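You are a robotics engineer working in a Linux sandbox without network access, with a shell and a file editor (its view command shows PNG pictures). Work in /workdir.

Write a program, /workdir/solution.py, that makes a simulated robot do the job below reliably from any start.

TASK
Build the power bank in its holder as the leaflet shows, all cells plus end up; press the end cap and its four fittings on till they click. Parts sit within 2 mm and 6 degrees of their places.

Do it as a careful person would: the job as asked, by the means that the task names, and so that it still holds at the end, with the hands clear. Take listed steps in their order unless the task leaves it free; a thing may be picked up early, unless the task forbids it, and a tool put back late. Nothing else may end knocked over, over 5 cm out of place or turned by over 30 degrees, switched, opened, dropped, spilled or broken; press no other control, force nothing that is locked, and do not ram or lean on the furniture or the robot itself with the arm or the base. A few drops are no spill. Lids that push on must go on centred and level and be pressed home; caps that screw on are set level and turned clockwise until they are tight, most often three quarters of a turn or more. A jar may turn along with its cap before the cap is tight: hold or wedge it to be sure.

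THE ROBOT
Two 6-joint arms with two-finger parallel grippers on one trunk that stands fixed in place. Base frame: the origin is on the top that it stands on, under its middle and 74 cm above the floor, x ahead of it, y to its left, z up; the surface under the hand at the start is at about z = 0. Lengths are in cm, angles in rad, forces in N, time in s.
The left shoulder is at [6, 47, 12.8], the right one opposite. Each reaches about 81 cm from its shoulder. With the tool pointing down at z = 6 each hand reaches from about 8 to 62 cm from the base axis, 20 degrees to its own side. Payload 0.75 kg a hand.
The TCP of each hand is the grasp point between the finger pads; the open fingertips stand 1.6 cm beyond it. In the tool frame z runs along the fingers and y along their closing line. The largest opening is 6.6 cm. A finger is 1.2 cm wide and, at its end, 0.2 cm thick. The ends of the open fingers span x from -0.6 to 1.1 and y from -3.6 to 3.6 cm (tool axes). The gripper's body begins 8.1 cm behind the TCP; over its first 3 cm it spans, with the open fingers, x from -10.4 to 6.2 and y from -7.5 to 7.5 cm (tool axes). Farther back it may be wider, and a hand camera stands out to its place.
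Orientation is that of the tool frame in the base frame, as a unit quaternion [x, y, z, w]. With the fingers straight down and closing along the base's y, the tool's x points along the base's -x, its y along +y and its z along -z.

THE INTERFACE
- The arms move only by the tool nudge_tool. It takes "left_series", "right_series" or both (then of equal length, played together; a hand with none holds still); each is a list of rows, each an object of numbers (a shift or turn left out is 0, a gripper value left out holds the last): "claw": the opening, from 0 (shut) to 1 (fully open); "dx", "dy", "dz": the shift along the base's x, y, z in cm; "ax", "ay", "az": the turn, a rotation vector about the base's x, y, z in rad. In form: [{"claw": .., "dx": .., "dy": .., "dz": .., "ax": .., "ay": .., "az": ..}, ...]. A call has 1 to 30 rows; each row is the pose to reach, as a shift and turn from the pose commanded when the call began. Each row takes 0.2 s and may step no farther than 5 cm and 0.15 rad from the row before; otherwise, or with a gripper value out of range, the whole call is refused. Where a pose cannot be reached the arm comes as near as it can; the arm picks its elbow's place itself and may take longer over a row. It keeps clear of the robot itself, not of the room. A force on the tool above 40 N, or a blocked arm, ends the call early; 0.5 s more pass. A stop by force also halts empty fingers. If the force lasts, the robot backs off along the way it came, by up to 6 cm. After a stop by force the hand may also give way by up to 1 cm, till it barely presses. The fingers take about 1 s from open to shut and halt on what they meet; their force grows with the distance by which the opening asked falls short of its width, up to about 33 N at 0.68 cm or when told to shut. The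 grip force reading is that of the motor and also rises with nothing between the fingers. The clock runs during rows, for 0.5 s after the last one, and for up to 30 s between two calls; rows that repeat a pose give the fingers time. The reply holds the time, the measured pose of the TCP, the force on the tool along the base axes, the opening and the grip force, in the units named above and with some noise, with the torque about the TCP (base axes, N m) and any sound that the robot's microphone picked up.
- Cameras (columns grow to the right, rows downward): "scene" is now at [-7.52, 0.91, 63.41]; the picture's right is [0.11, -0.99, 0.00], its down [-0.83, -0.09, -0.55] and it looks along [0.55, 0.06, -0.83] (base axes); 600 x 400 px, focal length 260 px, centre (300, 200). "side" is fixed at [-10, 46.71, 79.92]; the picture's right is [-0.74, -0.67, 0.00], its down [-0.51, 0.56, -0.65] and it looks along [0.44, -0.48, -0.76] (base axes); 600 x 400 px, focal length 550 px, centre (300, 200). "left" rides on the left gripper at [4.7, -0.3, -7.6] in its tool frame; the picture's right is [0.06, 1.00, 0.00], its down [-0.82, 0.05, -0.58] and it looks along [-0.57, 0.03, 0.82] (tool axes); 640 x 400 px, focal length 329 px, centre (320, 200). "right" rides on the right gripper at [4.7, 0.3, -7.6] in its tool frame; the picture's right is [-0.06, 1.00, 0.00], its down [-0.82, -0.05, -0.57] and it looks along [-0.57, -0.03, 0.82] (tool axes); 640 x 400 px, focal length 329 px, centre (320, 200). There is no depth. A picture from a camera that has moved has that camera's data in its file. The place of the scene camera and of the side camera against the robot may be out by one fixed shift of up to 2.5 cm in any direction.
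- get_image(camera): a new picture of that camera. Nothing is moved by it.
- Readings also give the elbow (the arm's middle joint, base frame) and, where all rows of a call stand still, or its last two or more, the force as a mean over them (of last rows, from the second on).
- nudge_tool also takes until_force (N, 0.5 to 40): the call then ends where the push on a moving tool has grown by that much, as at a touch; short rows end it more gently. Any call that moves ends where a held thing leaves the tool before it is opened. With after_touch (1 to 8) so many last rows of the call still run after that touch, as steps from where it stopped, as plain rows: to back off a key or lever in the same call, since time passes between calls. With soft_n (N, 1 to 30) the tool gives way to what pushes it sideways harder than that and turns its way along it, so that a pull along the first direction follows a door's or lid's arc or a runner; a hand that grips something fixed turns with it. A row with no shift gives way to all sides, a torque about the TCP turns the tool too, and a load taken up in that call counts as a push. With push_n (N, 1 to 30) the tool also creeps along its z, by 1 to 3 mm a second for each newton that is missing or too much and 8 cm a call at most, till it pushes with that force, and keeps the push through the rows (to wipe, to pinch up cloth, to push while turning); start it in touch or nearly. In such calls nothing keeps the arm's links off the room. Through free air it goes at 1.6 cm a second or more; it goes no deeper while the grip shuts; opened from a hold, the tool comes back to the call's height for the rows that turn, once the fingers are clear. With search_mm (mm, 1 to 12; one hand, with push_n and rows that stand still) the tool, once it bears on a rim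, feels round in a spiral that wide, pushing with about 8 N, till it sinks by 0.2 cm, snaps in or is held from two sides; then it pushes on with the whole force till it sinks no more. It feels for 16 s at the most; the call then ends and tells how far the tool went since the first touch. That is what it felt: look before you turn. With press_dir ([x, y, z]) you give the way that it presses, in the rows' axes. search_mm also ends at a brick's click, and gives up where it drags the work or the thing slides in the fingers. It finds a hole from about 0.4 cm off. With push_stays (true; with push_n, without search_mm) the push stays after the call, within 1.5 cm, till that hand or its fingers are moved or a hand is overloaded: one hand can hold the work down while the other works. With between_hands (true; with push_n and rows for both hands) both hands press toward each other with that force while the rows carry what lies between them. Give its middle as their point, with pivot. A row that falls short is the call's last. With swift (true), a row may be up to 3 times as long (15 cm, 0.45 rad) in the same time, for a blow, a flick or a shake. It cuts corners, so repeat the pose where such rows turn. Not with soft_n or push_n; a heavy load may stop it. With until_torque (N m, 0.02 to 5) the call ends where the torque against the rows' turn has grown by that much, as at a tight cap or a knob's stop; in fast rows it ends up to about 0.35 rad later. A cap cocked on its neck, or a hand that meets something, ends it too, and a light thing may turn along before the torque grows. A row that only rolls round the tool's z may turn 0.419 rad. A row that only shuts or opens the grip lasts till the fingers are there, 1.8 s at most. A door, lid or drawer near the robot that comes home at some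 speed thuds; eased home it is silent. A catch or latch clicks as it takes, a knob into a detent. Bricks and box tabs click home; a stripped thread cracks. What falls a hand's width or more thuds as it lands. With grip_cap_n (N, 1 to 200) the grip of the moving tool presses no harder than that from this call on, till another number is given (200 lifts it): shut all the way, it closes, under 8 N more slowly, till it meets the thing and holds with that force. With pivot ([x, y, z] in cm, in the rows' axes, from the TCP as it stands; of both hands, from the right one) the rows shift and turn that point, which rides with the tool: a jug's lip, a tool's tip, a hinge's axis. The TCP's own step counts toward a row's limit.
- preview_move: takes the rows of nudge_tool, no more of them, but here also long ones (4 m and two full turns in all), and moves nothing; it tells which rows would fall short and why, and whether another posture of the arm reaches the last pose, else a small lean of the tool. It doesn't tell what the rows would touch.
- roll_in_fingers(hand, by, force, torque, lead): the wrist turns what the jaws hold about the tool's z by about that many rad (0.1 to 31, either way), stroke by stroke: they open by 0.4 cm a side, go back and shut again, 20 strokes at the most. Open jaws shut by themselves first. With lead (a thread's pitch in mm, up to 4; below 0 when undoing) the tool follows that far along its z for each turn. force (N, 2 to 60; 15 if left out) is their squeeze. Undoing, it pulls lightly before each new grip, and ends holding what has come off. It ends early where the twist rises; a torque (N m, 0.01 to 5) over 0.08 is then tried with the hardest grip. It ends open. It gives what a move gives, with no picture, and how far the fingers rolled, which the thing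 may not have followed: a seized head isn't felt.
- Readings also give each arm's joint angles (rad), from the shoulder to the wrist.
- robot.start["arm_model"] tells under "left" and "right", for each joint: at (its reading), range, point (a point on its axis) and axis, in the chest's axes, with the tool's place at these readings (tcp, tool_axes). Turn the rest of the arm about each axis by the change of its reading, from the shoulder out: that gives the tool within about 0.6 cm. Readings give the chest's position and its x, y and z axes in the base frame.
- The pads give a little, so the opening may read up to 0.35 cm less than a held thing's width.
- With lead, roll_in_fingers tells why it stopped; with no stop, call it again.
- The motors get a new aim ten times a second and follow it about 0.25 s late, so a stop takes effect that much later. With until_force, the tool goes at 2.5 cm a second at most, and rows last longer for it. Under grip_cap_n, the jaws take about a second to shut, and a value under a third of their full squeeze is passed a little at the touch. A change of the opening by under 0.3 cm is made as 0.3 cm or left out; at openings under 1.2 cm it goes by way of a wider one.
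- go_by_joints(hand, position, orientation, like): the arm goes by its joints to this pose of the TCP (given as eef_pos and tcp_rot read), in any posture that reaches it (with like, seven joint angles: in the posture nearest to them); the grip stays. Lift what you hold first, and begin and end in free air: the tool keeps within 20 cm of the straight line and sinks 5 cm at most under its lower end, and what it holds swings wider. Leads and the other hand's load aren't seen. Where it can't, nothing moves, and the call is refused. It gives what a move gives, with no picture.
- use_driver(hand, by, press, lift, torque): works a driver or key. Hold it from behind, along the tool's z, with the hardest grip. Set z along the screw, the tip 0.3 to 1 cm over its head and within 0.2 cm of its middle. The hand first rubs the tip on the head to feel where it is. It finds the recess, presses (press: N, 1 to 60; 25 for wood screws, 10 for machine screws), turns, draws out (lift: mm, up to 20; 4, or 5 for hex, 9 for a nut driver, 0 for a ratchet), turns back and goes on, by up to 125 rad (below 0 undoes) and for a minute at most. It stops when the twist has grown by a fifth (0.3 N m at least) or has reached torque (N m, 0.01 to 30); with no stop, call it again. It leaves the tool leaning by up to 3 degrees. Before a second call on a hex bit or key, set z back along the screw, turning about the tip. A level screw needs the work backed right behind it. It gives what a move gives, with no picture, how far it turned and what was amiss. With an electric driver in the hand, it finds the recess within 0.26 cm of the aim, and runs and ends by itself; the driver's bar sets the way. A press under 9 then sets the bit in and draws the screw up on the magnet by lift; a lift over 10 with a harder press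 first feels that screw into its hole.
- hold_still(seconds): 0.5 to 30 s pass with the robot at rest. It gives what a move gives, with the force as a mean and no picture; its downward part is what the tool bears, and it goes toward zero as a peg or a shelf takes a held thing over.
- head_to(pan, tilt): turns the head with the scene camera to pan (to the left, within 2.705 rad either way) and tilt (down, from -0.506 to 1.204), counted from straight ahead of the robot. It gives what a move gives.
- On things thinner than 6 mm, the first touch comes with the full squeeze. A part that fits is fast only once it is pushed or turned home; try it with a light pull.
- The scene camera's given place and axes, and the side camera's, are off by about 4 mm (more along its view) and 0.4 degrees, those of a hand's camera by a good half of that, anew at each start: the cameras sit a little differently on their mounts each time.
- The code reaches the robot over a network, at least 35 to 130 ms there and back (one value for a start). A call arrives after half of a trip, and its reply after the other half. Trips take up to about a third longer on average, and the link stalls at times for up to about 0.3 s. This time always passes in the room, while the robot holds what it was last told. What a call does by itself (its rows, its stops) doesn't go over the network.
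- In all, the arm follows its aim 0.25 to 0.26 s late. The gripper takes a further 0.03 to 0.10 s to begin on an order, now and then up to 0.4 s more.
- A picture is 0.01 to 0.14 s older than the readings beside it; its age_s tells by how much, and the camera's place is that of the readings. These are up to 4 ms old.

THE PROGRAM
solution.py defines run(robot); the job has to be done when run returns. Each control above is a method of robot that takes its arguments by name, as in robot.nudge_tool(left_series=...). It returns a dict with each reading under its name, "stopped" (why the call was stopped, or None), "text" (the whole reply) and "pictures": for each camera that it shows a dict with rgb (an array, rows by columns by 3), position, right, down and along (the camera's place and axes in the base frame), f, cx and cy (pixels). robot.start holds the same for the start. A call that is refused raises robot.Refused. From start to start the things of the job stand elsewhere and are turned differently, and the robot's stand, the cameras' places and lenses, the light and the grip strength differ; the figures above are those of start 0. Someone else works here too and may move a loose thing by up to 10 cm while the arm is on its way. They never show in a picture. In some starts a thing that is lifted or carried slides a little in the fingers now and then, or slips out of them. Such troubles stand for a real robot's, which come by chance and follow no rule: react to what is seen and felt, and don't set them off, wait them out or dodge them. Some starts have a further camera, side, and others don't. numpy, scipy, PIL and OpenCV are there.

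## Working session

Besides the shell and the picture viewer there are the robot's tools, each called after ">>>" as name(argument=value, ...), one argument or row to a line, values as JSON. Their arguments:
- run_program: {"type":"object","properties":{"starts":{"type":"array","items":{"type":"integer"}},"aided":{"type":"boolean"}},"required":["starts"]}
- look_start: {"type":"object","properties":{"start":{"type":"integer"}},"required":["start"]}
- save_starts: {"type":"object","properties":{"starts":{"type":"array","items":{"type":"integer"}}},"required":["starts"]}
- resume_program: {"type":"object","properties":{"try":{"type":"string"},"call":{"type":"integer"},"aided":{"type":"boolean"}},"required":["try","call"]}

Start 0 reads:
t: 0.0
left_eef_pos: [36.83, 33.57, 26.38]
left_tcp_rot: [0.001, 1.0, 0.002, -0.004]
left_force: [0.1, -1.3, 0.5]
left_moment: [0.06, 0.05, 0.0]
left_width: 6.61
left_grip_force: 0.0
left_joint angles: [0.41, -0.065, 0.0, 1.529, 0.0, 1.688, 0.408]
left_elbow: [9.7, 45.41, 43.1]
right_eef_pos: [28.97, -1.2, 22.33]
right_tcp_rot: [0.0, 1.0, -0.007, -0.003]
right_force: [-0.1, 1.0, 0.7]
right_moment: [0.01, 0.0, 0.0]
right_width: 6.61
right_grip_force: 0.0
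right_joint angles: [1.105, 0.66, 0.0, 0.593, 0.0, 1.906, 1.105]
right_elbow: [16.41, -26.4, 32.91]
chest position: [-0.0, 0.01, 12.8]
chest axes: [[1.0, 0.0, 0.0], [0.0, 1.0, 0.0], [0.0, 0.0, 1.0]]
head pan, tilt: [0.106, 0.983]
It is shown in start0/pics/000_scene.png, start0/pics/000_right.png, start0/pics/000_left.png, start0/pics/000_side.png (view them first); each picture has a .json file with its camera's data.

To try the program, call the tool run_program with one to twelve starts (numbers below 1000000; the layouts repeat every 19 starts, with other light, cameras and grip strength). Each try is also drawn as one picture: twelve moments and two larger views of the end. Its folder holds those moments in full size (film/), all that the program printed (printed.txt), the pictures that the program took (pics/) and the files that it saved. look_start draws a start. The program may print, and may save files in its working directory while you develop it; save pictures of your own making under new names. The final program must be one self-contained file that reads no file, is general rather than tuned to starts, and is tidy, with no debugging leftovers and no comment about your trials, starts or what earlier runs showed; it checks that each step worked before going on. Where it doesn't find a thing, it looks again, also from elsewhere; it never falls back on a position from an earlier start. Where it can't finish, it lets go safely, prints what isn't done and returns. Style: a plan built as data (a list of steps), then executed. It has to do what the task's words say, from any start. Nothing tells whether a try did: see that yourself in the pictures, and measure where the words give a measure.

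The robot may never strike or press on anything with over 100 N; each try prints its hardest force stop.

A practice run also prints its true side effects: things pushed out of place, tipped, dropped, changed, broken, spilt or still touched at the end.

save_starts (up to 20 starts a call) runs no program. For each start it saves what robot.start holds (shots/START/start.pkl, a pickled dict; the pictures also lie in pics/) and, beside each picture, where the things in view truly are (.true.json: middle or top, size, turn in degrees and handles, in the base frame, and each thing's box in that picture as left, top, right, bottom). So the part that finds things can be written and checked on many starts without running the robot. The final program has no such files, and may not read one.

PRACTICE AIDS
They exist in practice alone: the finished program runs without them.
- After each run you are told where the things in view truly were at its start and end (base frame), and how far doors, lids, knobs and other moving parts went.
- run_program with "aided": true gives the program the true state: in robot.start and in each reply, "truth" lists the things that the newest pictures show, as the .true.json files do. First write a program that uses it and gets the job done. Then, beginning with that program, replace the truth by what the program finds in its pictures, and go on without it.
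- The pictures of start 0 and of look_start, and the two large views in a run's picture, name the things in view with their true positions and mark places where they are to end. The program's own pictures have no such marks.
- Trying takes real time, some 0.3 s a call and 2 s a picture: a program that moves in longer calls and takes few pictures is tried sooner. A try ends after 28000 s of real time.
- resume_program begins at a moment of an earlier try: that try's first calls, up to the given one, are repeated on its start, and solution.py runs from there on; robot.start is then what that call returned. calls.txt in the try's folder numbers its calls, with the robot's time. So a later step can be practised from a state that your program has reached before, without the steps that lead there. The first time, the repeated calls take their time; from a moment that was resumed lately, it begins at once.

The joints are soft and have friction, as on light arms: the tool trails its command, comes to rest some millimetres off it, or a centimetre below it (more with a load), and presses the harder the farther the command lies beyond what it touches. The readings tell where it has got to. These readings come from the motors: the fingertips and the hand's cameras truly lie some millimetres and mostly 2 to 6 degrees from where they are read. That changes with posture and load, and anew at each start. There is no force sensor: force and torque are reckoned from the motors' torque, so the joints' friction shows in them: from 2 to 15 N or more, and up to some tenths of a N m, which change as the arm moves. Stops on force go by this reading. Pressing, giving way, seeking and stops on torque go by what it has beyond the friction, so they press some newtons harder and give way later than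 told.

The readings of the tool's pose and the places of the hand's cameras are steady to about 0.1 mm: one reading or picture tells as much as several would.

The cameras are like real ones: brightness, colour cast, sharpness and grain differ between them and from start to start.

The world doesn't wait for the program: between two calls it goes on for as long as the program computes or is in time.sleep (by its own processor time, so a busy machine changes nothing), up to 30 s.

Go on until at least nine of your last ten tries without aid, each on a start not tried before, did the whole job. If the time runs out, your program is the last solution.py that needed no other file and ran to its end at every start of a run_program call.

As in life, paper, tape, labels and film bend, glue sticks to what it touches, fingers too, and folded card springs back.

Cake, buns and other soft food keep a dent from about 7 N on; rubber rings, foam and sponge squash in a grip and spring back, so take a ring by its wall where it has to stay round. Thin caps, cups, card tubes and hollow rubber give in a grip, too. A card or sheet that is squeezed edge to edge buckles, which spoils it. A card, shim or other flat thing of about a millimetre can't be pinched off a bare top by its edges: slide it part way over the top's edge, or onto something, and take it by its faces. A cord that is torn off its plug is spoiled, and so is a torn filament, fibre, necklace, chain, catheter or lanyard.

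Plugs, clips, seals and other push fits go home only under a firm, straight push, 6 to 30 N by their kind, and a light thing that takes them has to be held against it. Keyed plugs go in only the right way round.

```bash
cd /workdir; ls -laR . | head -60; cat start0/pics/*.json; nproc; free -g; python3 -c "import numpy, scipy, cv2, PIL; print(numpy.__version__, scipy.__version__, cv2.__version__, PIL.__version__)"; pip list 2>/dev/null
```

```text
.:
total 16
drwxr-xr-x  4 agent agent 4096 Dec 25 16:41 .
drwxr-xr-x 22 root  root  4096 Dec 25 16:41 ..
drwxr-xr-x  2 agent agent 4096 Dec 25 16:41 pics
drwxr-xr-x  3 agent agent 4096 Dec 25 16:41 start0

./pics:
total 8
drwxr-xr-x 2 agent agent 4096 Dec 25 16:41 .
drwxr-xr-x 4 agent agent 4096 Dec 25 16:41 ..

./start0:
total 12
drwxr-xr-x 3 agent agent 4096 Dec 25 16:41 .
drwxr-xr-x 4 agent agent 4096 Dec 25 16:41 ..
drwxr-xr-x 2 agent agent 4096 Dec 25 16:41 pics

./start0/pics:
total 1436
drwxr-xr-x 2 agent agent   4096 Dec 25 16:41 .
drwxr-xr-x 3 agent agent   4096 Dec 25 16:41 ..
-rw-r--r-- 1 agent agent    192 Jan  1  1970 000_left.json
-rw-r--r-- 1 agent agent 296418 Jan  1  1970 000_left.png
-rw-r--r-- 1 agent agent    194 Jan  1  1970 000_right.json
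-rw-r--r-- 1 agent agent 393015 Jan  1  1970 000_right.png
-rw-r--r-- 1 agent agent    194 Jan  1  1970 000_scene.json
-rw-r--r-- 1 agent agent 335631 Jan  1  1970 000_scene.png
-rw-r--r-- 1 agent agent    194 Jan  1  1970 000_side.json
-rw-r--r-- 1 agent agent 417307 Jan  1  1970 000_side.png
{"position": [32.17, 33.21, 33.97], "right": [-0.0584, 0.9983, 0.0032], "down": [0.821, 0.0462, 0.5691], "along": [0.568, 0.0358, -0.8223], "f": 329.0, "cx": 320.0, "cy": 200.0, "age_s": 0.04}{"position": [24.23, -0.76, 29.84], "right": [0.0589, 0.9982, -0.016], "down": [0.8207, -0.0393, 0.57], "along": [0.5683, -0.0467, -0.8215], "f": 329.0, "cx": 320.0, "cy": 200.0, "age_s": 0.025}{"position": [-7.52, 0.91, 63.41], "right": [0.1068, -0.9943, 0.0], "down": [-0.8274, -0.0888, -0.5546], "along": [0.5514, 0.0592, -0.8321], "f": 260.1, "cx": 300.0, "cy": 200.0, "age_s": 0.028}{"position": [-10.0, 46.71, 79.92], "right": [-0.7397, -0.673, 0.0], "down": [-0.5103, 0.5608, -0.652], "along": [0.4388, -0.4823, -0.7582], "f": 549.5, "cx": 300.0, "cy": 200.0, "age_s": 0.048}2
               total        used        free      shared  buff/cache   available
Mem:               3           0           3           0           0           3
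Swap:              0           0           0
2.3.5 1.16.1 4.12.0 12.3.0
```

View /workdir/start0/pics/000_scene.png

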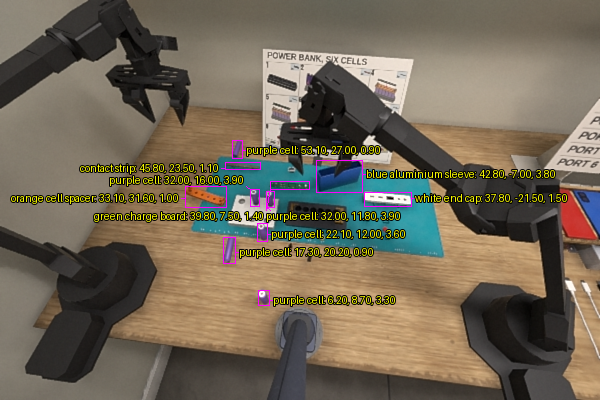

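View /workdir/start0/pics/000_right.png

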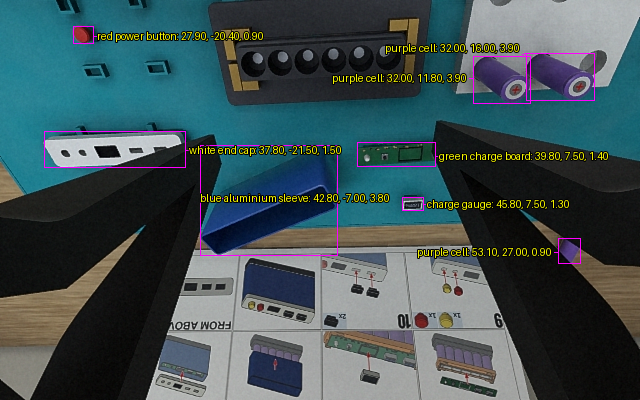

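View /workdir/start0/pics/000_left.png

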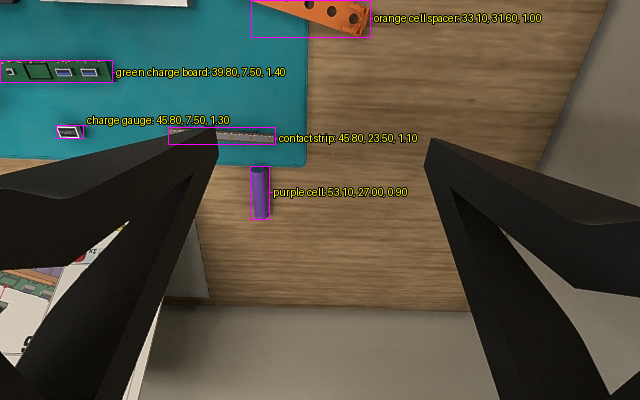

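View /workdir/start0/pics/000_side.png

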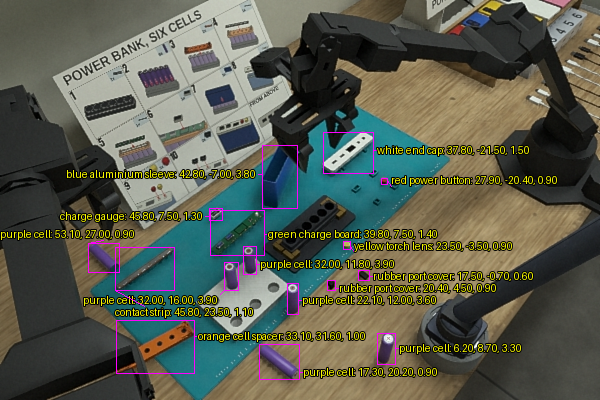

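>>> save_starts(
  starts=[0,1,2,3,4,5,6,7,8,9,10,11,12,13,14,15,16,17,18],
)

```text
shots/0: start.pkl, pics/000_scene.true.json, pics/000_right.true.json, pics/000_left.true.json, pics/000_side.true.json
shots/1: start.pkl, pics/000_scene.true.json, pics/000_right.true.json, pics/000_left.true.json, pics/000_side.true.json
shots/2: start.pkl, pics/000_scene.true.json, pics/000_right.true.json, pics/000_left.true.json, pics/000_side.true.json
shots/3: start.pkl, pics/000_scene.true.json, pics/000_right.true.json, pics/000_left.true.json, pics/000_side.true.json
shots/4: start.pkl, pics/000_scene.true.json, pics/000_right.true.json, pics/000_left.true.json, pics/000_side.true.json
shots/5: start.pkl, pics/000_scene.true.json, pics/000_right.true.json, pics/000_left.true.json, pics/000_side.true.json
shots/6: start.pkl, pics/000_scene.true.json, pics/000_right.true.json, pics/000_left.true.json, pics/000_side.true.json
shots/7: start.pkl, pics/000_scene.true.json, pics/000_right.true.json, pics/000_left.true.json, pics/000_side.true.json
shots/8: start.pkl, pics/000_scene.true.json, pics/000_right.true.json, pics/000_left.true.json, pics/000_side.true.json
shots/9: start.pkl, pics/000_scene.true.json, pics/000_right.true.json, pics/000_left.true.json, pics/000_side.true.json
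shots/10: start.pkl, pics/000_scene.true.json, pics/000_right.true.json, pics/000_left.true.json, pics/000_side.true.json
shots/11: start.pkl, pics/000_scene.true.json, pics/000_right.true.json, pics/000_left.true.json, pics/000_side.true.json
shots/12: start.pkl, pics/000_scene.true.json, pics/000_right.true.json, pics/000_left.true.json, pics/000_side.true.json
shots/13: start.pkl, pics/000_scene.true.json, pics/000_right.true.json, pics/000_left.true.json, pics/000_side.true.json
shots/14: start.pkl, pics/000_scene.true.json, pics/000_right.true.json, pics/000_left.true.json, pics/000_side.true.json
shots/15: start.pkl, pics/000_scene.true.json, pics/000_right.true.json, pics/000_left.true.json, pics/000_side.true.json
shots/16: start.pkl, pics/000_scene.true.json, pics/000_right.true.json, pics/000_left.true.json, pics/000_side.true.json
shots/17: start.pkl, pics/000_scene.true.json, pics/000_right.true.json, pics/000_left.true.json, pics/000_side.true.json
shots/18: start.pkl, pics/000_scene.true.json, pics/000_right.true.json, pics/000_left.true.json, pics/000_side.true.json
```

```bash
cd /workdir; ls shots/0/pics; cat shots/0/pics/000_side.true.json; echo; python3 -c "
import pickle
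d=pickle.load(open('shots/0/start.pkl','rb'))
for k,v in d.items():
    if k=='pictures':
        for c,p in v.items(): print(c,{a:(b if a!='rgb' else b.shape) for a,b in p.items()})
    else: print(k,':',v)
"
```

```text
000_left.json
000_left.png
000_left.true.json
000_right.json
000_right.png
000_right.true.json
000_scene.json
000_scene.png
000_scene.true.json
000_side.json
000_side.png
000_side.true.json
{"time_s": 0.0, "things": [{"name": "purple cell", "centre": [17.3, 20.2, 0.9], "size": [1.8, 1.8, 6.5], "yaw": 93.0, "tilt": 90, "foot_top_z": [-0.1, 2.0], "box": [259, 344, 299, 379]}, {"name": "purple cell", "centre": [6.2, 8.7, 3.3], "size": [1.8, 1.8, 6.5], "yaw": -2.0, "tilt": 0, "foot_top_z": [0.0, 6.5], "box": [377, 333, 395, 364]}, {"name": "purple cell", "centre": [22.1, 12.0, 3.6], "size": [1.8, 1.8, 6.5], "yaw": 53.0, "tilt": 0, "foot_top_z": [0.3, 6.8], "box": [287, 283, 298, 314]}, {"name": "purple cell", "centre": [53.1, 27.0, 0.9], "size": [1.8, 1.8, 6.5], "yaw": -90.0, "tilt": 90, "foot_top_z": [-0.4, 2.2], "box": [88, 243, 119, 272]}, {"name": "purple cell", "centre": [32.0, 16.0, 3.9], "size": [1.8, 1.8, 6.5], "yaw": -90.0, "tilt": 0, "foot_top_z": [0.6, 7.1], "box": [224, 262, 238, 290]}, {"name": "purple cell", "centre": [32.0, 11.8, 3.9], "size": [1.8, 1.8, 6.5], "yaw": -90.0, "tilt": 0, "foot_top_z": [0.6, 7.1], "box": [243, 246, 256, 274]}, {"name": "orange cell spacer", "centre": [33.1, 31.6, 1.0], "size": [12.6, 2.4, 1.4], "yaw": -105.0, "tilt": 0, "foot_top_z": [0.3, 1.7], "box": [116, 320, 194, 373]}, {"name": "contact strip", "centre": [45.8, 23.5, 1.1], "size": [11.2, 1.1, 0.3], "yaw": -92.0, "tilt": 0, "foot_top_z": [1.0, 1.3], "box": [115, 247, 174, 290]}, {"name": "green charge board", "centre": [39.8, 7.5, 1.4], "size": [11.8, 2.0,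 0.8], "yaw": -88.0, "tilt": 0, "foot_top_z": [1.0, 1.8], "box": [210, 210, 264, 255]}, {"name": "charge gauge", "centre": [45.8, 7.5, 1.3], "size": [2.0, 1.2, 0.6], "yaw": -90.0, "tilt": 0, "foot_top_z": [1.0, 1.6], "box": [209, 208, 222, 220]}, {"name": "blue aluminium sleeve", "centre": [42.8, -7.0, 3.8], "size": [13.1, 2.9, 7.1], "yaw": -66.0, "tilt": 0, "foot_top_z": [0.3, 7.4], "box": [262, 145, 297, 208]}, {"name": "white end cap", "centre": [37.8, -21.5, 1.5], "size": [13.1, 2.9, 1.0], "yaw": -90.0, "tilt": 0, "foot_top_z": [1.0, 2.0], "box": [323, 132, 373, 173]}, {"name": "rubber port cover", "centre": [20.4, 4.5, 0.9], "size": [1.7, 1.0, 1.1], "yaw": -1.0, "tilt": 90, "foot_top_z": [0.0, 1.7], "box": [327, 280, 335, 290]}, {"name": "rubber port cover", "centre": [17.5, -0.7, 0.6], "size": [1.7, 1.0, 1.1], "yaw": -4.0, "tilt": 0, "foot_top_z": [0.0, 1.1], "box": [358, 270, 369, 280]}, {"name": "red power button", "centre": [27.9, -20.4, 0.9], "size": [1.2, 1.2, 1.2], "yaw": -126.0, "tilt": 0, "foot_top_z": [0.3, 1.5], "box": [381, 178, 387, 184]}, {"name": "yellow torch lens", "centre": [23.5, -3.5, 0.9], "size": [1.2, 1.2, 1.2], "yaw": -32.0, "tilt": 0, "foot_top_z": [0.3, 1.5], "box": [343, 241, 350, 249]}]}
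stopped : None
text : t: 0.0
left_eef_pos: [36.83, 33.57, 26.38]
left_tcp_rot: [0.001, 1.0, 0.002, -0.004]
left_force: [0.1, -1.3, 0.5]
left_moment: [0.06, 0.05, 0.0]
left_width: 6.61
left_grip_force: 0.0
left_joint angles: [0.41, -0.065, 0.0, 1.529, 0.0, 1.688, 0.408]
left_elbow: [9.7, 45.41, 43.1]
right_eef_pos: [28.97, -1.2, 22.33]
right_tcp_rot: [0.0, 1.0, -0.007, -0.003]
right_force: [-0.1, 1.0, 0.7]
right_moment: [0.01, 0.0, 0.0]
right_width: 6.61
right_grip_force: 0.0
right_joint angles: [1.105, 0.66, 0.0, 0.593, 0.0, 1.906, 1.105]
right_elbow: [16.41, -26.4, 32.91]
chest position: [-0.0, 0.01, 12.8]
chest axes: [[1.0, 0.0, 0.0], [0.0, 1.0, 0.0], [0.0, 0.0, 1.0]]
head pan, tilt: [0.106, 0.983]
t : 0.0
left_eef_pos : [36.83, 33.57, 26.38]
left_tcp_rot : [0.001, 1.0, 0.002, -0.004]
left_force : [0.1, -1.3, 0.5]
left_moment : [0.06, 0.05, 0.0]
left_width : 6.61
left_grip_force : 0.0
left_joint angles : [0.41, -0.065, 0.0, 1.529, 0.0, 1.688, 0.408]
left_elbow : [9.7, 45.41, 43.1]
right_eef_pos : [28.97, -1.2, 22.33]
right_tcp_rot : [0.0, 1.0, -0.007, -0.003]
right_force : [-0.1, 1.0, 0.7]
right_moment : [0.01, 0.0, 0.0]
right_width : 6.61
right_grip_force : 0.0
right_joint angles : [1.105, 0.66, 0.0, 0.593, 0.0, 1.906, 1.105]
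right_elbow : [16.41, -26.4, 32.91]
chest position : [-0.0, 0.01, 12.8]
chest axes : [[1.0, 0.0, 0.0], [0.0, 1.0, 0.0], [0.0, 0.0, 1.0]]
head pan, tilt : [0.106, 0.983]
scene {'position': array([-7.52,  0.91, 63.41]), 'right': array([ 0.1068, -0.9943,  0.    ]), 'down': array([-0.8274, -0.0888, -0.5546]), 'along': array([ 0.5514,  0.0592, -0.8321]), 'f': 260.1, 'cx': 300.0, 'cy': 200.0, 'age_s': 0.028, 'rgb': (400, 600, 3)}
right {'position': array([24.23, -0.76, 29.84]), 'right': array([ 0.0589,  0.9982, -0.016 ]), 'down': array([ 0.8207, -0.0393,  0.57  ]), 'along': array([ 0.5683, -0.0467, -0.8215]), 'f': 329.0, 'cx': 320.0, 'cy': 200.0, 'age_s': 0.025, 'rgb': (400, 640, 3)}
left {'position': array([32.17, 33.21, 33.97]), 'right': array([-0.0584,  0.9983,  0.0032]), 'down': array([0.821 , 0.0462, 0.5691]), 'along': array([ 0.568 ,  0.0358, -0.8223]), 'f': 329.0, 'cx': 320.0, 'cy': 200.0, 'age_s': 0.04, 'rgb': (400, 640, 3)}
side {'position': array([-10.  ,  46.71,  79.92]), 'right': array([-0.7397, -0.673 ,  0.    ]), 'down': array([-0.5103,  0.5608, -0.652 ]), 'along': array([ 0.4388, -0.4823, -0.7582]), 'f': 549.5, 'cx': 300.0, 'cy': 200.0, 'age_s': 0.048, 'rgb': (400, 600, 3)}
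arm_model : {'left': {'at': [0.41085, -0.06493, 0.0, 1.52821, -0.0007, 1.68808, 0.40858], 'range': [[-3.05433, 3.05433], [-1.81514, 1.22173], [0.0, 0.0], [0.03491, 3.10669], [-3.05433, 3.05433], [-1.8326, 2.19911], [-3.05433, 3.05433]], 'point': [[6.0, 47.0, -4.8], [6.0, 47.0, 0.0], [6.0, 47.0, 0.0], [9.66, 45.4, 30.33], [27.89, 37.46, 32.47], [37.01, 33.49, 33.55], [36.92, 33.54, 23.07]], 'axis': [[0.0, 0.0, -1.0], [0.3994, 0.9168, 0.0], [0.0, 0.0, 0.0], [0.3994, 0.9168, 0.0], [-0.9115, 0.3971, -0.1073], [0.3994, 0.9168, 0.0006], [0.0086, -0.0044, 1.0]], 'slides': [False, False, False, False, False, False, False], 'tcp': [36.84, 33.58, 13.57], 'tool_axes': [[-1.0, 0.0014, 0.0079], [0.0014, 1.0, 0.0044], [-0.0079, 0.0044, -1.0]]}, 'right': {'at': [1.10567, 0.65886, 0.0, 0.59271, 0.0007, 1.90607, 1.10427], 'range': [[-3.05433, 3.05433], [-1.81514, 1.22173], [0.0, 0.0], [0.03491, 3.10669], [-3.05433, 3.05433], [-1.8326, 2.19911], [-3.05433, 3.05433]], 'point': [[6.0, -47.0, -4.8], [6.0, -47.0, 0.0], [6.0, -47.0, 0.0], [16.35, -26.38, 20.08], [24.87, -9.4, 26.35], [29.13, -0.92, 29.49], [29.05, -1.06, 19.02]], 'axis': [[0.0, 0.0, 1.0], [-0.8938, 0.4486, 0.0], [0.0, 0.0, 0.0], [-0.8938, 0.4486, 0.0], [0.4259, 0.8486, 0.3138], [-0.8939, 0.4483, 0.0007], [-0.0078, -0.014, -0.9999]], 'slides': [False, False, False, False, False, False, False], 'tcp': [28.98, -1.2, 9.52], 'tool_axes': [[-1.0, -0.0008, 0.007], [-0.0009, 0.9999, -0.014], [-0.007, -0.014, -0.9999]]}}
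```

```bash
cd /workdir; mkdir -p v; python3 -c "
import pickle, json, glob
import numpy as np, cv2
for s in range(19):
    d=pickle.load(open(f'shots/{s}/start.pkl','rb'))
    print('== start',s, d['left_eef_pos'], d['right_eef_pos'], d['head pan, tilt'], list(d['pictures']), d['pictures']['scene']['position'], d['pictures']['scene']['f'], d['pictures']['left']['f'], d['pictures']['right']['f'],d['arm_model']['left']['point'][0], d['chest position'])
    seen={}
    for f in glob.glob(f'shots/{s}/pics/*.true.json'):
        for t in json.load(open(f))['things']:
            seen[(t['name'],tuple(t['centre']))]=t
    for k in sorted(seen): 
        t=seen[k]; print('   ',t['name'],t['centre'],t['size'],t['yaw'],t['tilt'],t['foot_top_z'], {a:b for a,b in t.items() if a not in ('name','centre','size','yaw','tilt','foot_top_z','box')} or '')
" > v/all.txt; head -150 v/all.txt
```

```text
== start 0 [36.83, 33.57, 26.38] [28.97, -1.2, 22.33] [0.106, 0.983] ['scene', 'right', 'left', 'side'] [-7.52  0.91 63.41] 260.1 329.0 329.0 [6.0, 47.0, -4.8] [-0.0, 0.01, 12.8]
    blue aluminium sleeve [42.8, -7.0, 3.8] [13.1, 2.9, 7.1] -66.0 0 [0.3, 7.4] 
    charge gauge [45.8, 7.5, 1.3] [2.0, 1.2, 0.6] -90.0 0 [1.0, 1.6] 
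    contact strip [45.8, 23.5, 1.1] [11.2, 1.1, 0.3] -92.0 0 [1.0, 1.3] 
    green charge board [39.8, 7.5, 1.4] [11.8, 2.0, 0.8] -88.0 0 [1.0, 1.8] 
    orange cell spacer [33.1, 31.6, 1.0] [12.6, 2.4, 1.4] -105.0 0 [0.3, 1.7] 
    purple cell [6.2, 8.7, 3.3] [1.8, 1.8, 6.5] -2.0 0 [0.0, 6.5] 
    purple cell [17.3, 20.2, 0.9] [1.8, 1.8, 6.5] 93.0 90 [-0.1, 2.0] 
    purple cell [22.1, 12.0, 3.6] [1.8, 1.8, 6.5] 53.0 0 [0.3, 6.8] 
    purple cell [32.0, 11.8, 3.9] [1.8, 1.8, 6.5] -90.0 0 [0.6, 7.1] 
    purple cell [32.0, 16.0, 3.9] [1.8, 1.8, 6.5] -90.0 0 [0.6, 7.1] 
    purple cell [53.1, 27.0, 0.9] [1.8, 1.8, 6.5] -90.0 90 [-0.4, 2.2] 
    red power button [27.9, -20.4, 0.9] [1.2, 1.2, 1.2] -126.0 0 [0.3, 1.5] 
    rubber port cover [17.5, -0.7, 0.6] [1.7, 1.0, 1.1] -4.0 0 [0.0, 1.1] 
    rubber port cover [20.4, 4.5, 0.9] [1.7, 1.0, 1.1] -1.0 90 [0.0, 1.7] 
    white end cap [37.8, -21.5, 1.5] [13.1, 2.9, 1.0] -90.0 0 [1.0, 2.0] 
    yellow torch lens [23.5, -3.5, 0.9] [1.2, 1.2, 1.2] -32.0 0 [0.3, 1.5] 
== start 1 [35.46, 45.29, 28.49] [29.03, -0.0, 22.54] [0.223, 0.93] ['scene', 'right', 'left', 'side'] [-7.27  1.99 63.88] 294.0 329.0 329.0 [6.0, 47.0, -4.8] [-0.01, 0.02, 12.79]
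    blue aluminium sleeve [44.6, -12.7, 3.8] [13.1, 2.9, 7.1] -115.0 0 [0.3, 7.4] 
    charge gauge [45.8, 12.5, 1.3] [2.0, 1.2, 0.6] -90.0 0 [1.0, 1.6] 
    contact strip [45.8, 28.5, 1.1] [11.2, 1.1, 0.3] -92.0 0 [1.0, 1.3] 
    green charge board [39.8, 12.5, 1.4] [11.8, 2.0, 0.8] -88.0 0 [1.0, 1.8] 
    orange cell spacer [33.5, 37.1, 1.0] [12.6, 2.4, 1.4] -36.0 0 [0.3, 1.7] 
    purple cell [14.9, 21.8, 3.3] [1.8, 1.8, 6.5] 129.0 0 [0.0, 6.5] 
    purple cell [18.1, 19.8, 0.9] [1.8, 1.8, 6.5] 99.0 90 [-0.4, 2.2] 
    purple cell [26.6, 16.8, 3.9] [1.8, 1.8, 6.5] -90.0 0 [0.6, 7.1] 
    purple cell [32.0, 16.8, 3.9] [1.8, 1.8, 6.5] -90.0 0 [0.6, 7.1] 
    purple cell [32.0, 21.0, 3.9] [1.8, 1.8, 6.5] -90.0 0 [0.6, 7.1] 
    purple cell [43.8, 41.5, 0.9] [1.8, 1.8, 6.5] -4.0 90 [-0.3, 2.1] 
    red power button [20.8, -17.8, 0.6] [1.2, 1.2, 1.2] -90.0 0 [0.0, 1.2] 
    rubber port cover [22.0, -9.3, 0.9] [1.7, 1.0, 1.1] -102.0 0 [0.3, 1.4] 
    rubber port cover [26.3, -17.3, 0.9] [1.7, 1.0, 1.1] 107.0 9 [0.2, 1.6] 
    white end cap [37.8, -16.5, 1.5] [13.1, 2.9, 1.0] -90.0 0 [1.0, 2.0] 
    yellow torch lens [21.1, 9.7, 0.6] [1.2, 1.2, 1.2] -138.0 0 [0.0, 1.2] 
== start 2 [33.58, 25.03, 27.75] [27.48, -9.2, 27.18] [0.037, 1.005] ['scene', 'right', 'left', 'side'] [-7.66  0.3  63.23] 282.5 329.0 329.0 [6.0, 47.0, -4.8] [-0.01, -0.01, 12.78]
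    blue aluminium sleeve [44.0, -9.6, 3.8] [13.1, 2.9, 7.1] -89.0 0 [0.3, 7.4] 
    charge gauge [45.8, 7.5, 1.3] [2.0, 1.2, 0.6] -90.0 0 [1.0, 1.6] 
    contact strip [45.8, 23.5, 1.1] [11.2, 1.1, 0.3] -92.0 0 [1.0, 1.3] 
    green charge board [39.8, 7.5, 1.4] [11.8, 2.0, 0.8] -88.0 0 [1.0, 1.8] 
    orange cell spacer [25.2, 25.6, 1.0] [12.6, 2.4, 1.4] 8.0 0 [0.3, 1.7] 
    purple cell [18.2, 15.3, 0.9] [1.8, 1.8, 6.5] 89.0 90 [-0.1, 2.0] 
    purple cell [19.5, 6.9, 3.3] [1.8, 1.8, 6.5] 161.0 0 [0.0, 6.5] 
    purple cell [26.6, 20.2, 3.9] [1.8, 1.8, 6.5] -90.0 0 [0.6, 7.1] 
    purple cell [32.0, 11.8, 3.9] [1.8, 1.8, 6.5] -90.0 0 [0.6, 7.1] 
    purple cell [32.0, 16.0, 3.9] [1.8, 1.8, 6.5] -90.0 0 [0.6, 7.1] 
    purple cell [49.2, 21.9, 3.6] [1.8, 1.8, 6.5] -107.0 0 [0.3, 6.8] 
    red power button [27.4, -26.2, 0.9] [1.2, 1.2, 1.2] 174.0 0 [0.3, 1.5] 
    rubber port cover [13.9, -23.9, 0.6] [1.7, 1.0, 1.1] 63.0 0 [0.0, 1.1] 
    rubber port cover [26.2, -19.2, 0.9] [1.7, 1.0, 1.1] -81.0 0 [0.3, 1.4] 
    white end cap [37.8, -21.5, 1.5] [13.1, 2.9, 1.0] -90.0 0 [1.0, 2.0] 
    yellow torch lens [19.2, -12.9, 0.6] [1.2, 1.2, 1.2] 11.0 0 [0.0, 1.2] 
== start 3 [42.94, 40.14, 22.56] [39.59, -46.99, 20.51] [-0.206, 1.187] ['scene', 'right', 'left', 'side'] [-9.47 -1.36 61.86] 232.3 329.0 329.0 [6.0, 47.0, -4.8] [0.0, -0.0, 12.8]
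    blue aluminium sleeve [35.3, -10.1, 3.8] [13.1, 2.9, 7.1] 78.0 0 [0.3, 7.4] 
    charge gauge [35.8, 7.5, 1.3] [2.0, 1.2, 0.6] -90.0 0 [1.0, 1.6] 
    contact strip [35.8, 23.5, 1.1] [11.2, 1.1, 0.3] -92.0 0 [1.0, 1.3] 
    green charge board [29.8, 7.5, 1.4] [11.8, 2.0, 0.8] -88.0 0 [1.0, 1.8] 
    orange cell spacer [29.8, 23.5, 1.0] [12.6, 2.4, 1.4] -88.0 0 [0.3, 1.7] 
    purple cell [7.8, -6.3, 3.3] [1.8, 1.8, 6.5] -46.0 0 [0.0, 6.5] 
    purple cell [9.8, 8.4, 3.3] [1.8, 1.8, 6.5] -138.0 0 [0.0, 6.5] 
    purple cell [16.6, 20.2, 3.9] [1.8, 1.8, 6.5] -90.0 0 [0.6, 7.1] 
    purple cell [18.2, 30.7, 3.6] [1.8, 1.8, 6.5] -168.0 0 [0.3, 6.8] 
    purple cell [22.0, 11.8, 3.9] [1.8, 1.8, 6.5] -90.0 0 [0.6, 7.1] 
    purple cell [22.0, 16.0, 3.9] [1.8, 1.8, 6.5] -90.0 0 [0.6, 7.1] 
    red power button [2.9, -16.0, 0.6] [1.2, 1.2, 1.2] 97.0 0 [0.0, 1.2] 
    rubber port cover [13.6, -11.6, 0.9] [1.7, 1.0, 1.1] 31.0 0 [0.3, 1.4] 
    rubber port cover [14.1, -1.3, 0.9] [1.7, 1.0, 1.1] 127.0 0 [0.3, 1.4] 
    white end cap [27.8, -21.5, 1.5] [13.1, 2.9, 1.0] -90.0 0 [1.0, 2.0] 
    yellow torch lens [-0.2, -16.2, 0.6] [1.2, 1.2, 1.2] -71.0 0 [0.0, 1.2] 
== start 4 [31.74, 27.31, 31.59] [28.87, -2.93, 26.32] [0.185, 1.169] ['scene', 'right', 'left', 'side'] [-9.27  1.25 61.97] 297.9 329.0 329.0 [6.0, 47.0, -4.8] [-0.01, -0.0, 12.8]
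    blue aluminium sleeve [32.9, -16.8, 3.8] [13.1, 2.9, 7.1] 88.0 0 [0.3, 7.4] 
    charge gauge [35.8, 7.5, 1.3] [2.0, 1.2, 0.6] -90.0 0 [1.0, 1.6] 
    contact strip [35.8, 23.5, 1.1] [11.2, 1.1, 0.3] -92.0 0 [1.0, 1.3] 
    green charge board [29.8, 7.5, 1.4] [11.8, 2.0, 0.8] -88.0 0 [1.0, 1.8] 
    orange cell spacer [29.0, 33.3, 0.9] [12.6, 2.4, 1.4] -4.0 7 [0.0, 1.9] 
    power bank base [20.3, -1.5, 2.3] [13.1, 2.9, 2.4] -90.0 0 [1.1, 3.5] 
    purple cell [6.0, 10.8, 3.3] [1.8, 1.8, 6.5] 93.0 0 [0.0, 6.5] 
    purple cell [8.8, 4.3, 3.3] [1.8, 1.8, 6.5] 76.0 0 [0.0, 6.5] 
    purple cell [9.6, 8.2, 3.3] [1.8, 1.8, 6.5] 6.0 0 [0.0, 6.5] 
    purple cell [16.8, 26.5, 3.6] [1.8, 1.8, 6.5] 51.0 0 [0.3, 6.8] 
    purple cell [22.0, 11.8, 3.9] [1.8, 1.8, 6.5] -90.0 0 [0.6, 7.1] 
    purple cell [22.0, 16.0, 3.9] [1.8, 1.8, 6.5] -90.0 0 [0.6, 7.1] 
    rubber port cover [7.4, -14.7, 0.6] [1.7, 1.0, 1.1] 136.0 0 [0.0, 1.1] 
    rubber port cover [12.1, -21.8, 0.9] [1.7, 1.0, 1.1] 138.0 0 [0.3, 1.4] 
    white end cap [27.8, -21.5, 1.5] [13.1, 2.9, 1.0] -90.0 0 [1.0, 2.0] 
    yellow torch lens [4.3, -23.3, 0.6] [1.2, 1.2, 1.2] 2.0 0 [0.0, 1.2] 
== start 5 [29.54, 19.56, 29.68] [35.1, -4.79, 22.34] [-0.094, 1.033] ['scene', 'right', 'left', 'side'] [-7.93 -0.77 63.  ] 306.3 329.0 329.0 [6.0, 47.0, -4.8] [-0.0, -0.02, 12.81]
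    blue aluminium sleeve [35.3, -21.5, 3.8] [13.1, 2.9, 7.1] -92.0 0 [0.3, 7.4] 
    charge gauge [35.8, 7.5, 1.3] [2.0, 1.2, 0.6] -90.0 0 [1.0, 1.6] 
    contact strip [35.8, 23.5, 1.1] [11.2, 1.1, 0.3] -92.0 0 [1.0, 1.3] 
    green charge board [29.8, 7.5, 1.4] [11.8, 2.0, 0.8] -88.0 0 [1.0, 1.8] 
    orange cell spacer [39.5, 25.2, 1.0] [12.6, 2.4, 1.4] 91.0 0 [0.3, 1.7] 
    purple cell [6.3, 10.3, 3.3] [1.8, 1.8, 6.5] 25.0 0 [0.0, 6.5] 
    purple cell [7.3, 15.6, 0.9] [1.8, 1.8, 6.5] 90.0 90 [-0.1, 2.0] 
    purple cell [8.5, -10.2, 0.9] [1.8, 1.8, 6.5] -87.0 90 [-0.3, 2.1] 
    purple cell [17.4, 27.2, 3.6] [1.8, 1.8, 6.5] 91.0 0 [0.3, 6.8] 
    purple cell [22.0, 11.8, 3.9] [1.8, 1.8, 6.5] -90.0 0 [0.6, 7.1] 
    purple cell [22.0, 16.0, 3.9] [1.8, 1.8, 6.5] -90.0 0 [0.6, 7.1] 
    red power button [6.8, 5.6, 0.6] [1.2, 1.2, 1.2] -84.0 0 [0.0, 1.2] 
    rubber port cover [1.4, -18.1, 0.6] [1.7, 1.0, 1.1] -102.0 0 [0.0, 1.1] 
    rubber port cover [12.1, -18.2, 0.9] [1.7, 1.0, 1.1] -178.0 0 [0.3, 1.4] 
    white end cap [27.8, -21.5, 1.5] [13.1, 2.9, 1.0] -90.0 0 [1.0, 2.0] 
    yellow torch lens [17.1, -25.7, 0.9] [1.2, 1.2, 1.2] -104.0 0 [0.3, 1.5] 
== start 6 [39.51, 28.8, 22.63] [28.98, -1.26, 22.4] [0.194, 1.002] ['scene', 'right', 'left', 'side'] [-7.8   1.61 63.25] 242.0 329.0 329.0 [6.0, 47.0, -4.8] [-0.0, 0.01, 12.81]
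    blue aluminium sleeve [45.3, -21.5, 3.8] [13.1, 2.9, 7.1] -92.0 0 [0.3, 7.4] 
    charge gauge [45.8, 7.5, 1.3] [2.0, 1.2, 0.6] -90.0 0 [1.0, 1.6] 
    contact strip [45.8, 23.5, 1.1] [11.2, 1.1, 0.3] -92.0 0 [1.0, 1.3] 
    green charge board [39.8, 7.5, 1.4] [11.8, 2.0, 0.8] -88.0 0 [1.0, 1.8] 
    orange cell spacer [35.2, 32.6, 1.0] [12.6, 2.4, 1.4] 60.0 3 [0.0, 2.0] 
    power bank base [30.3, -1.5, 2.3] [13.1, 2.9, 2.4] -90.0 0 [1.1, 3.5] 
    purple cell [22.4, 23.3, 3.6] [1.8, 1.8, 6.5] 58.0 0 [0.3, 6.8] 
    purple cell [22.5, -10.8, 3.6] [1.8, 1.8, 6.5] 40.0 0 [0.3, 6.8] 
    purple cell [26.6, 16.0, 3.9] [1.8, 1.8, 6.5] -90.0 0 [0.6, 7.1] 
    purple cell [32.0, 11.8, 3.9] [1.8, 1.8, 6.5] -90.0 0 [0.6, 7.1] 
    purple cell [32.0, 16.0, 3.9] [1.8, 1.8, 6.5] -90.0 0 [0.6, 7.1] 
    purple cell [47.9, 32.3, 3.6] [1.8, 1.8, 6.5] -29.0 0 [0.3, 6.8] 
    rubber port cover [14.6, -13.6, 0.6] [1.7, 1.0, 1.1] -34.0 0 [0.0, 1.1] 
    rubber port cover [23.3, -24.0, 0.9] [1.7, 1.0, 1.1] 2.0 0 [0.3, 1.4] 
    white end cap [37.8, -21.5, 1.5] [13.1, 2.9, 1.0] -90.0 0 [1.0, 2.0] 
    yellow torch lens [16.0, -23.2, 0.6] [1.2, 1.2, 1.2] -148.0 0 [0.0, 1.2] 
== start 7 [36.61, 20.21, 22.57] [34.68, -7.37, 22.36] [0.204, 1.035] ['scene', 'right', 'left', 'side'] [-8.08  1.63 62.98] 234.6 329.0 329.0 [6.0, 47.0, -4.8] [0.01, -0.01, 12.8]
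    blue aluminium sleeve [45.3, -21.5, 3.8] [13.1, 2.9, 7.1] -92.0 0 [0.3, 7.4] 
    charge gauge [45.8, 7.5, 1.3] [2.0, 1.2, 0.6] -90.0 0 [1.0, 1.6] 
    contact strip [45.8, 23.5, 1.1] [11.2, 1.1, 0.3] -92.0 0 [1.0, 1.3] 
    green charge board [39.8, 7.5, 1.4] [11.8, 2.0, 0.8] -88.0 0 [1.0, 1.8] 
    orange cell spacer [38.2, 24.9, 1.0] [12.6, 2.4, 1.4] 102.0 0 [0.3, 1.7] 
    purple cell [11.9, 4.7, 3.3] [1.8, 1.8, 6.5] -29.0 0 [0.0, 6.5] 
    purple cell [18.8, 1.8, 3.3] [1.8, 1.8, 6.5] 105.0 0 [0.0, 6.5] 
    purple cell [26.6, 16.0, 3.9] [1.8, 1.8, 6.5] -90.0 0 [0.6, 7.1] 
    purple cell [32.0, 11.8, 3.9] [1.8, 1.8, 6.5] -90.0 0 [0.6, 7.1] 
    purple cell [32.0, 16.0, 3.9] [1.8, 1.8, 6.5] -90.0 0 [0.6, 7.1] 
    purple cell [49.5, 21.1, 3.6] [1.8, 1.8, 6.5] 176.0 0 [0.3, 6.8] 
    red power button [28.0, -26.0, 0.9] [1.2, 1.2, 1.2] 88.0 0 [0.3, 1.5] 
    rubber port cover [11.3, -21.2, 0.6] [1.7, 1.0, 1.1] -138.0 0 [0.0, 1.1] 
    rubber port cover [19.0, -17.0, 0.6] [1.7, 1.0, 1.1] -163.0 0 [0.0, 1.1] 
    white end cap [37.8, -21.5, 1.5] [13.1, 2.9, 1.0] -90.0 0 [1.0, 2.0] 
    yellow torch lens [25.1, -13.6, 0.9] [1.2, 1.2, 1.2] -168.0 0 [0.3, 1.5] 
== start 8 [29.2, 20.13, 31.11] [34.08, -9.44, 22.41] [0.012, 0.984] ['scene', 'right', 'left', 'side'] [-7.48  0.1  63.4 ] 255.1 329.0 329.0 [6.0, 47.0, -4.8] [-0.01, 0.0, 12.8]
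    blue aluminium sleeve [47.0, -7.0, 3.8] [13.1, 2.9, 7.1] 101.0 0 [0.3, 7.4] 
    contact strip [45.8, 23.5, 1.1] [11.2, 1.1, 0.3] -92.0 0 [1.0, 1.3] 
    green charge board [39.8, 7.5, 1.4] [11.8, 2.0, 0.8] -88.0 0 [1.0, 1.8] 
    orange cell spacer [34.9, 30.8, 1.0] [12.6, 2.4, 1.4] 39.0 0 [0.3, 1.7] 
    power bank base [30.3, -1.5, 2.3] [13.1, 2.9, 2.4] -90.0 0 [1.1, 3.5] 
    power bank leaflet [62.5, -11.3, 13.3] [42.0, 19.3, 26.5] -91.0 0 [0.0, 26.5] 
    purple cell [17.7, 18.1, 0.9] [1.8, 1.8, 6.5] -96.0 90 [-0.1, 2.0] 
    purple cell [18.0, 6.2, 0.9] [1.8, 1.8, 6.5] -95.0 90 [-0.4, 2.2] 
    purple cell [26.6, 20.2, 3.9] [1.8, 1.8, 6.5] -90.0 0 [0.6, 7.1] 
    purple cell [32.0, 11.8, 3.9] [1.8, 1.8, 6.5] -90.0 0 [0.6, 7.1] 
    purple cell [32.0, 16.0, 3.9] [1.8, 1.8, 6.5] -90.0 0 [0.6, 7.1] 
    purple cell [49.1, 23.3, 3.6] [1.8, 1.8, 6.5] -112.0 0 [0.3, 6.8] 
    steel bank holder [30.3, -1.5, 1.3] [17.0, 8.0, 2.0] -90.0 0 [0.3, 2.3] 
```

```bash
cd /workdir; python3 -c "
import pickle, numpy as np, cv2
ims=[]
for s in range(19):
    d=pickle.load(open(f'shots/{s}/start.pkl','rb'))
    im=d['pictures']['side']['rgb'][:,:,::-1].copy()
    cv2.putText(im,str(s),(5,25),0,0.9,(0,255,255),2)
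    ims.append(im)
ims.append(ims[0]*0)
for k in range(3):
    sub=ims[k*6:k*6+6] 
    cv2.imwrite(f'v/side{k}.png',np.vstack([np.hstack(sub[i:i+3]) for i in (0,3)]))
"
```

```text
(no output)
```

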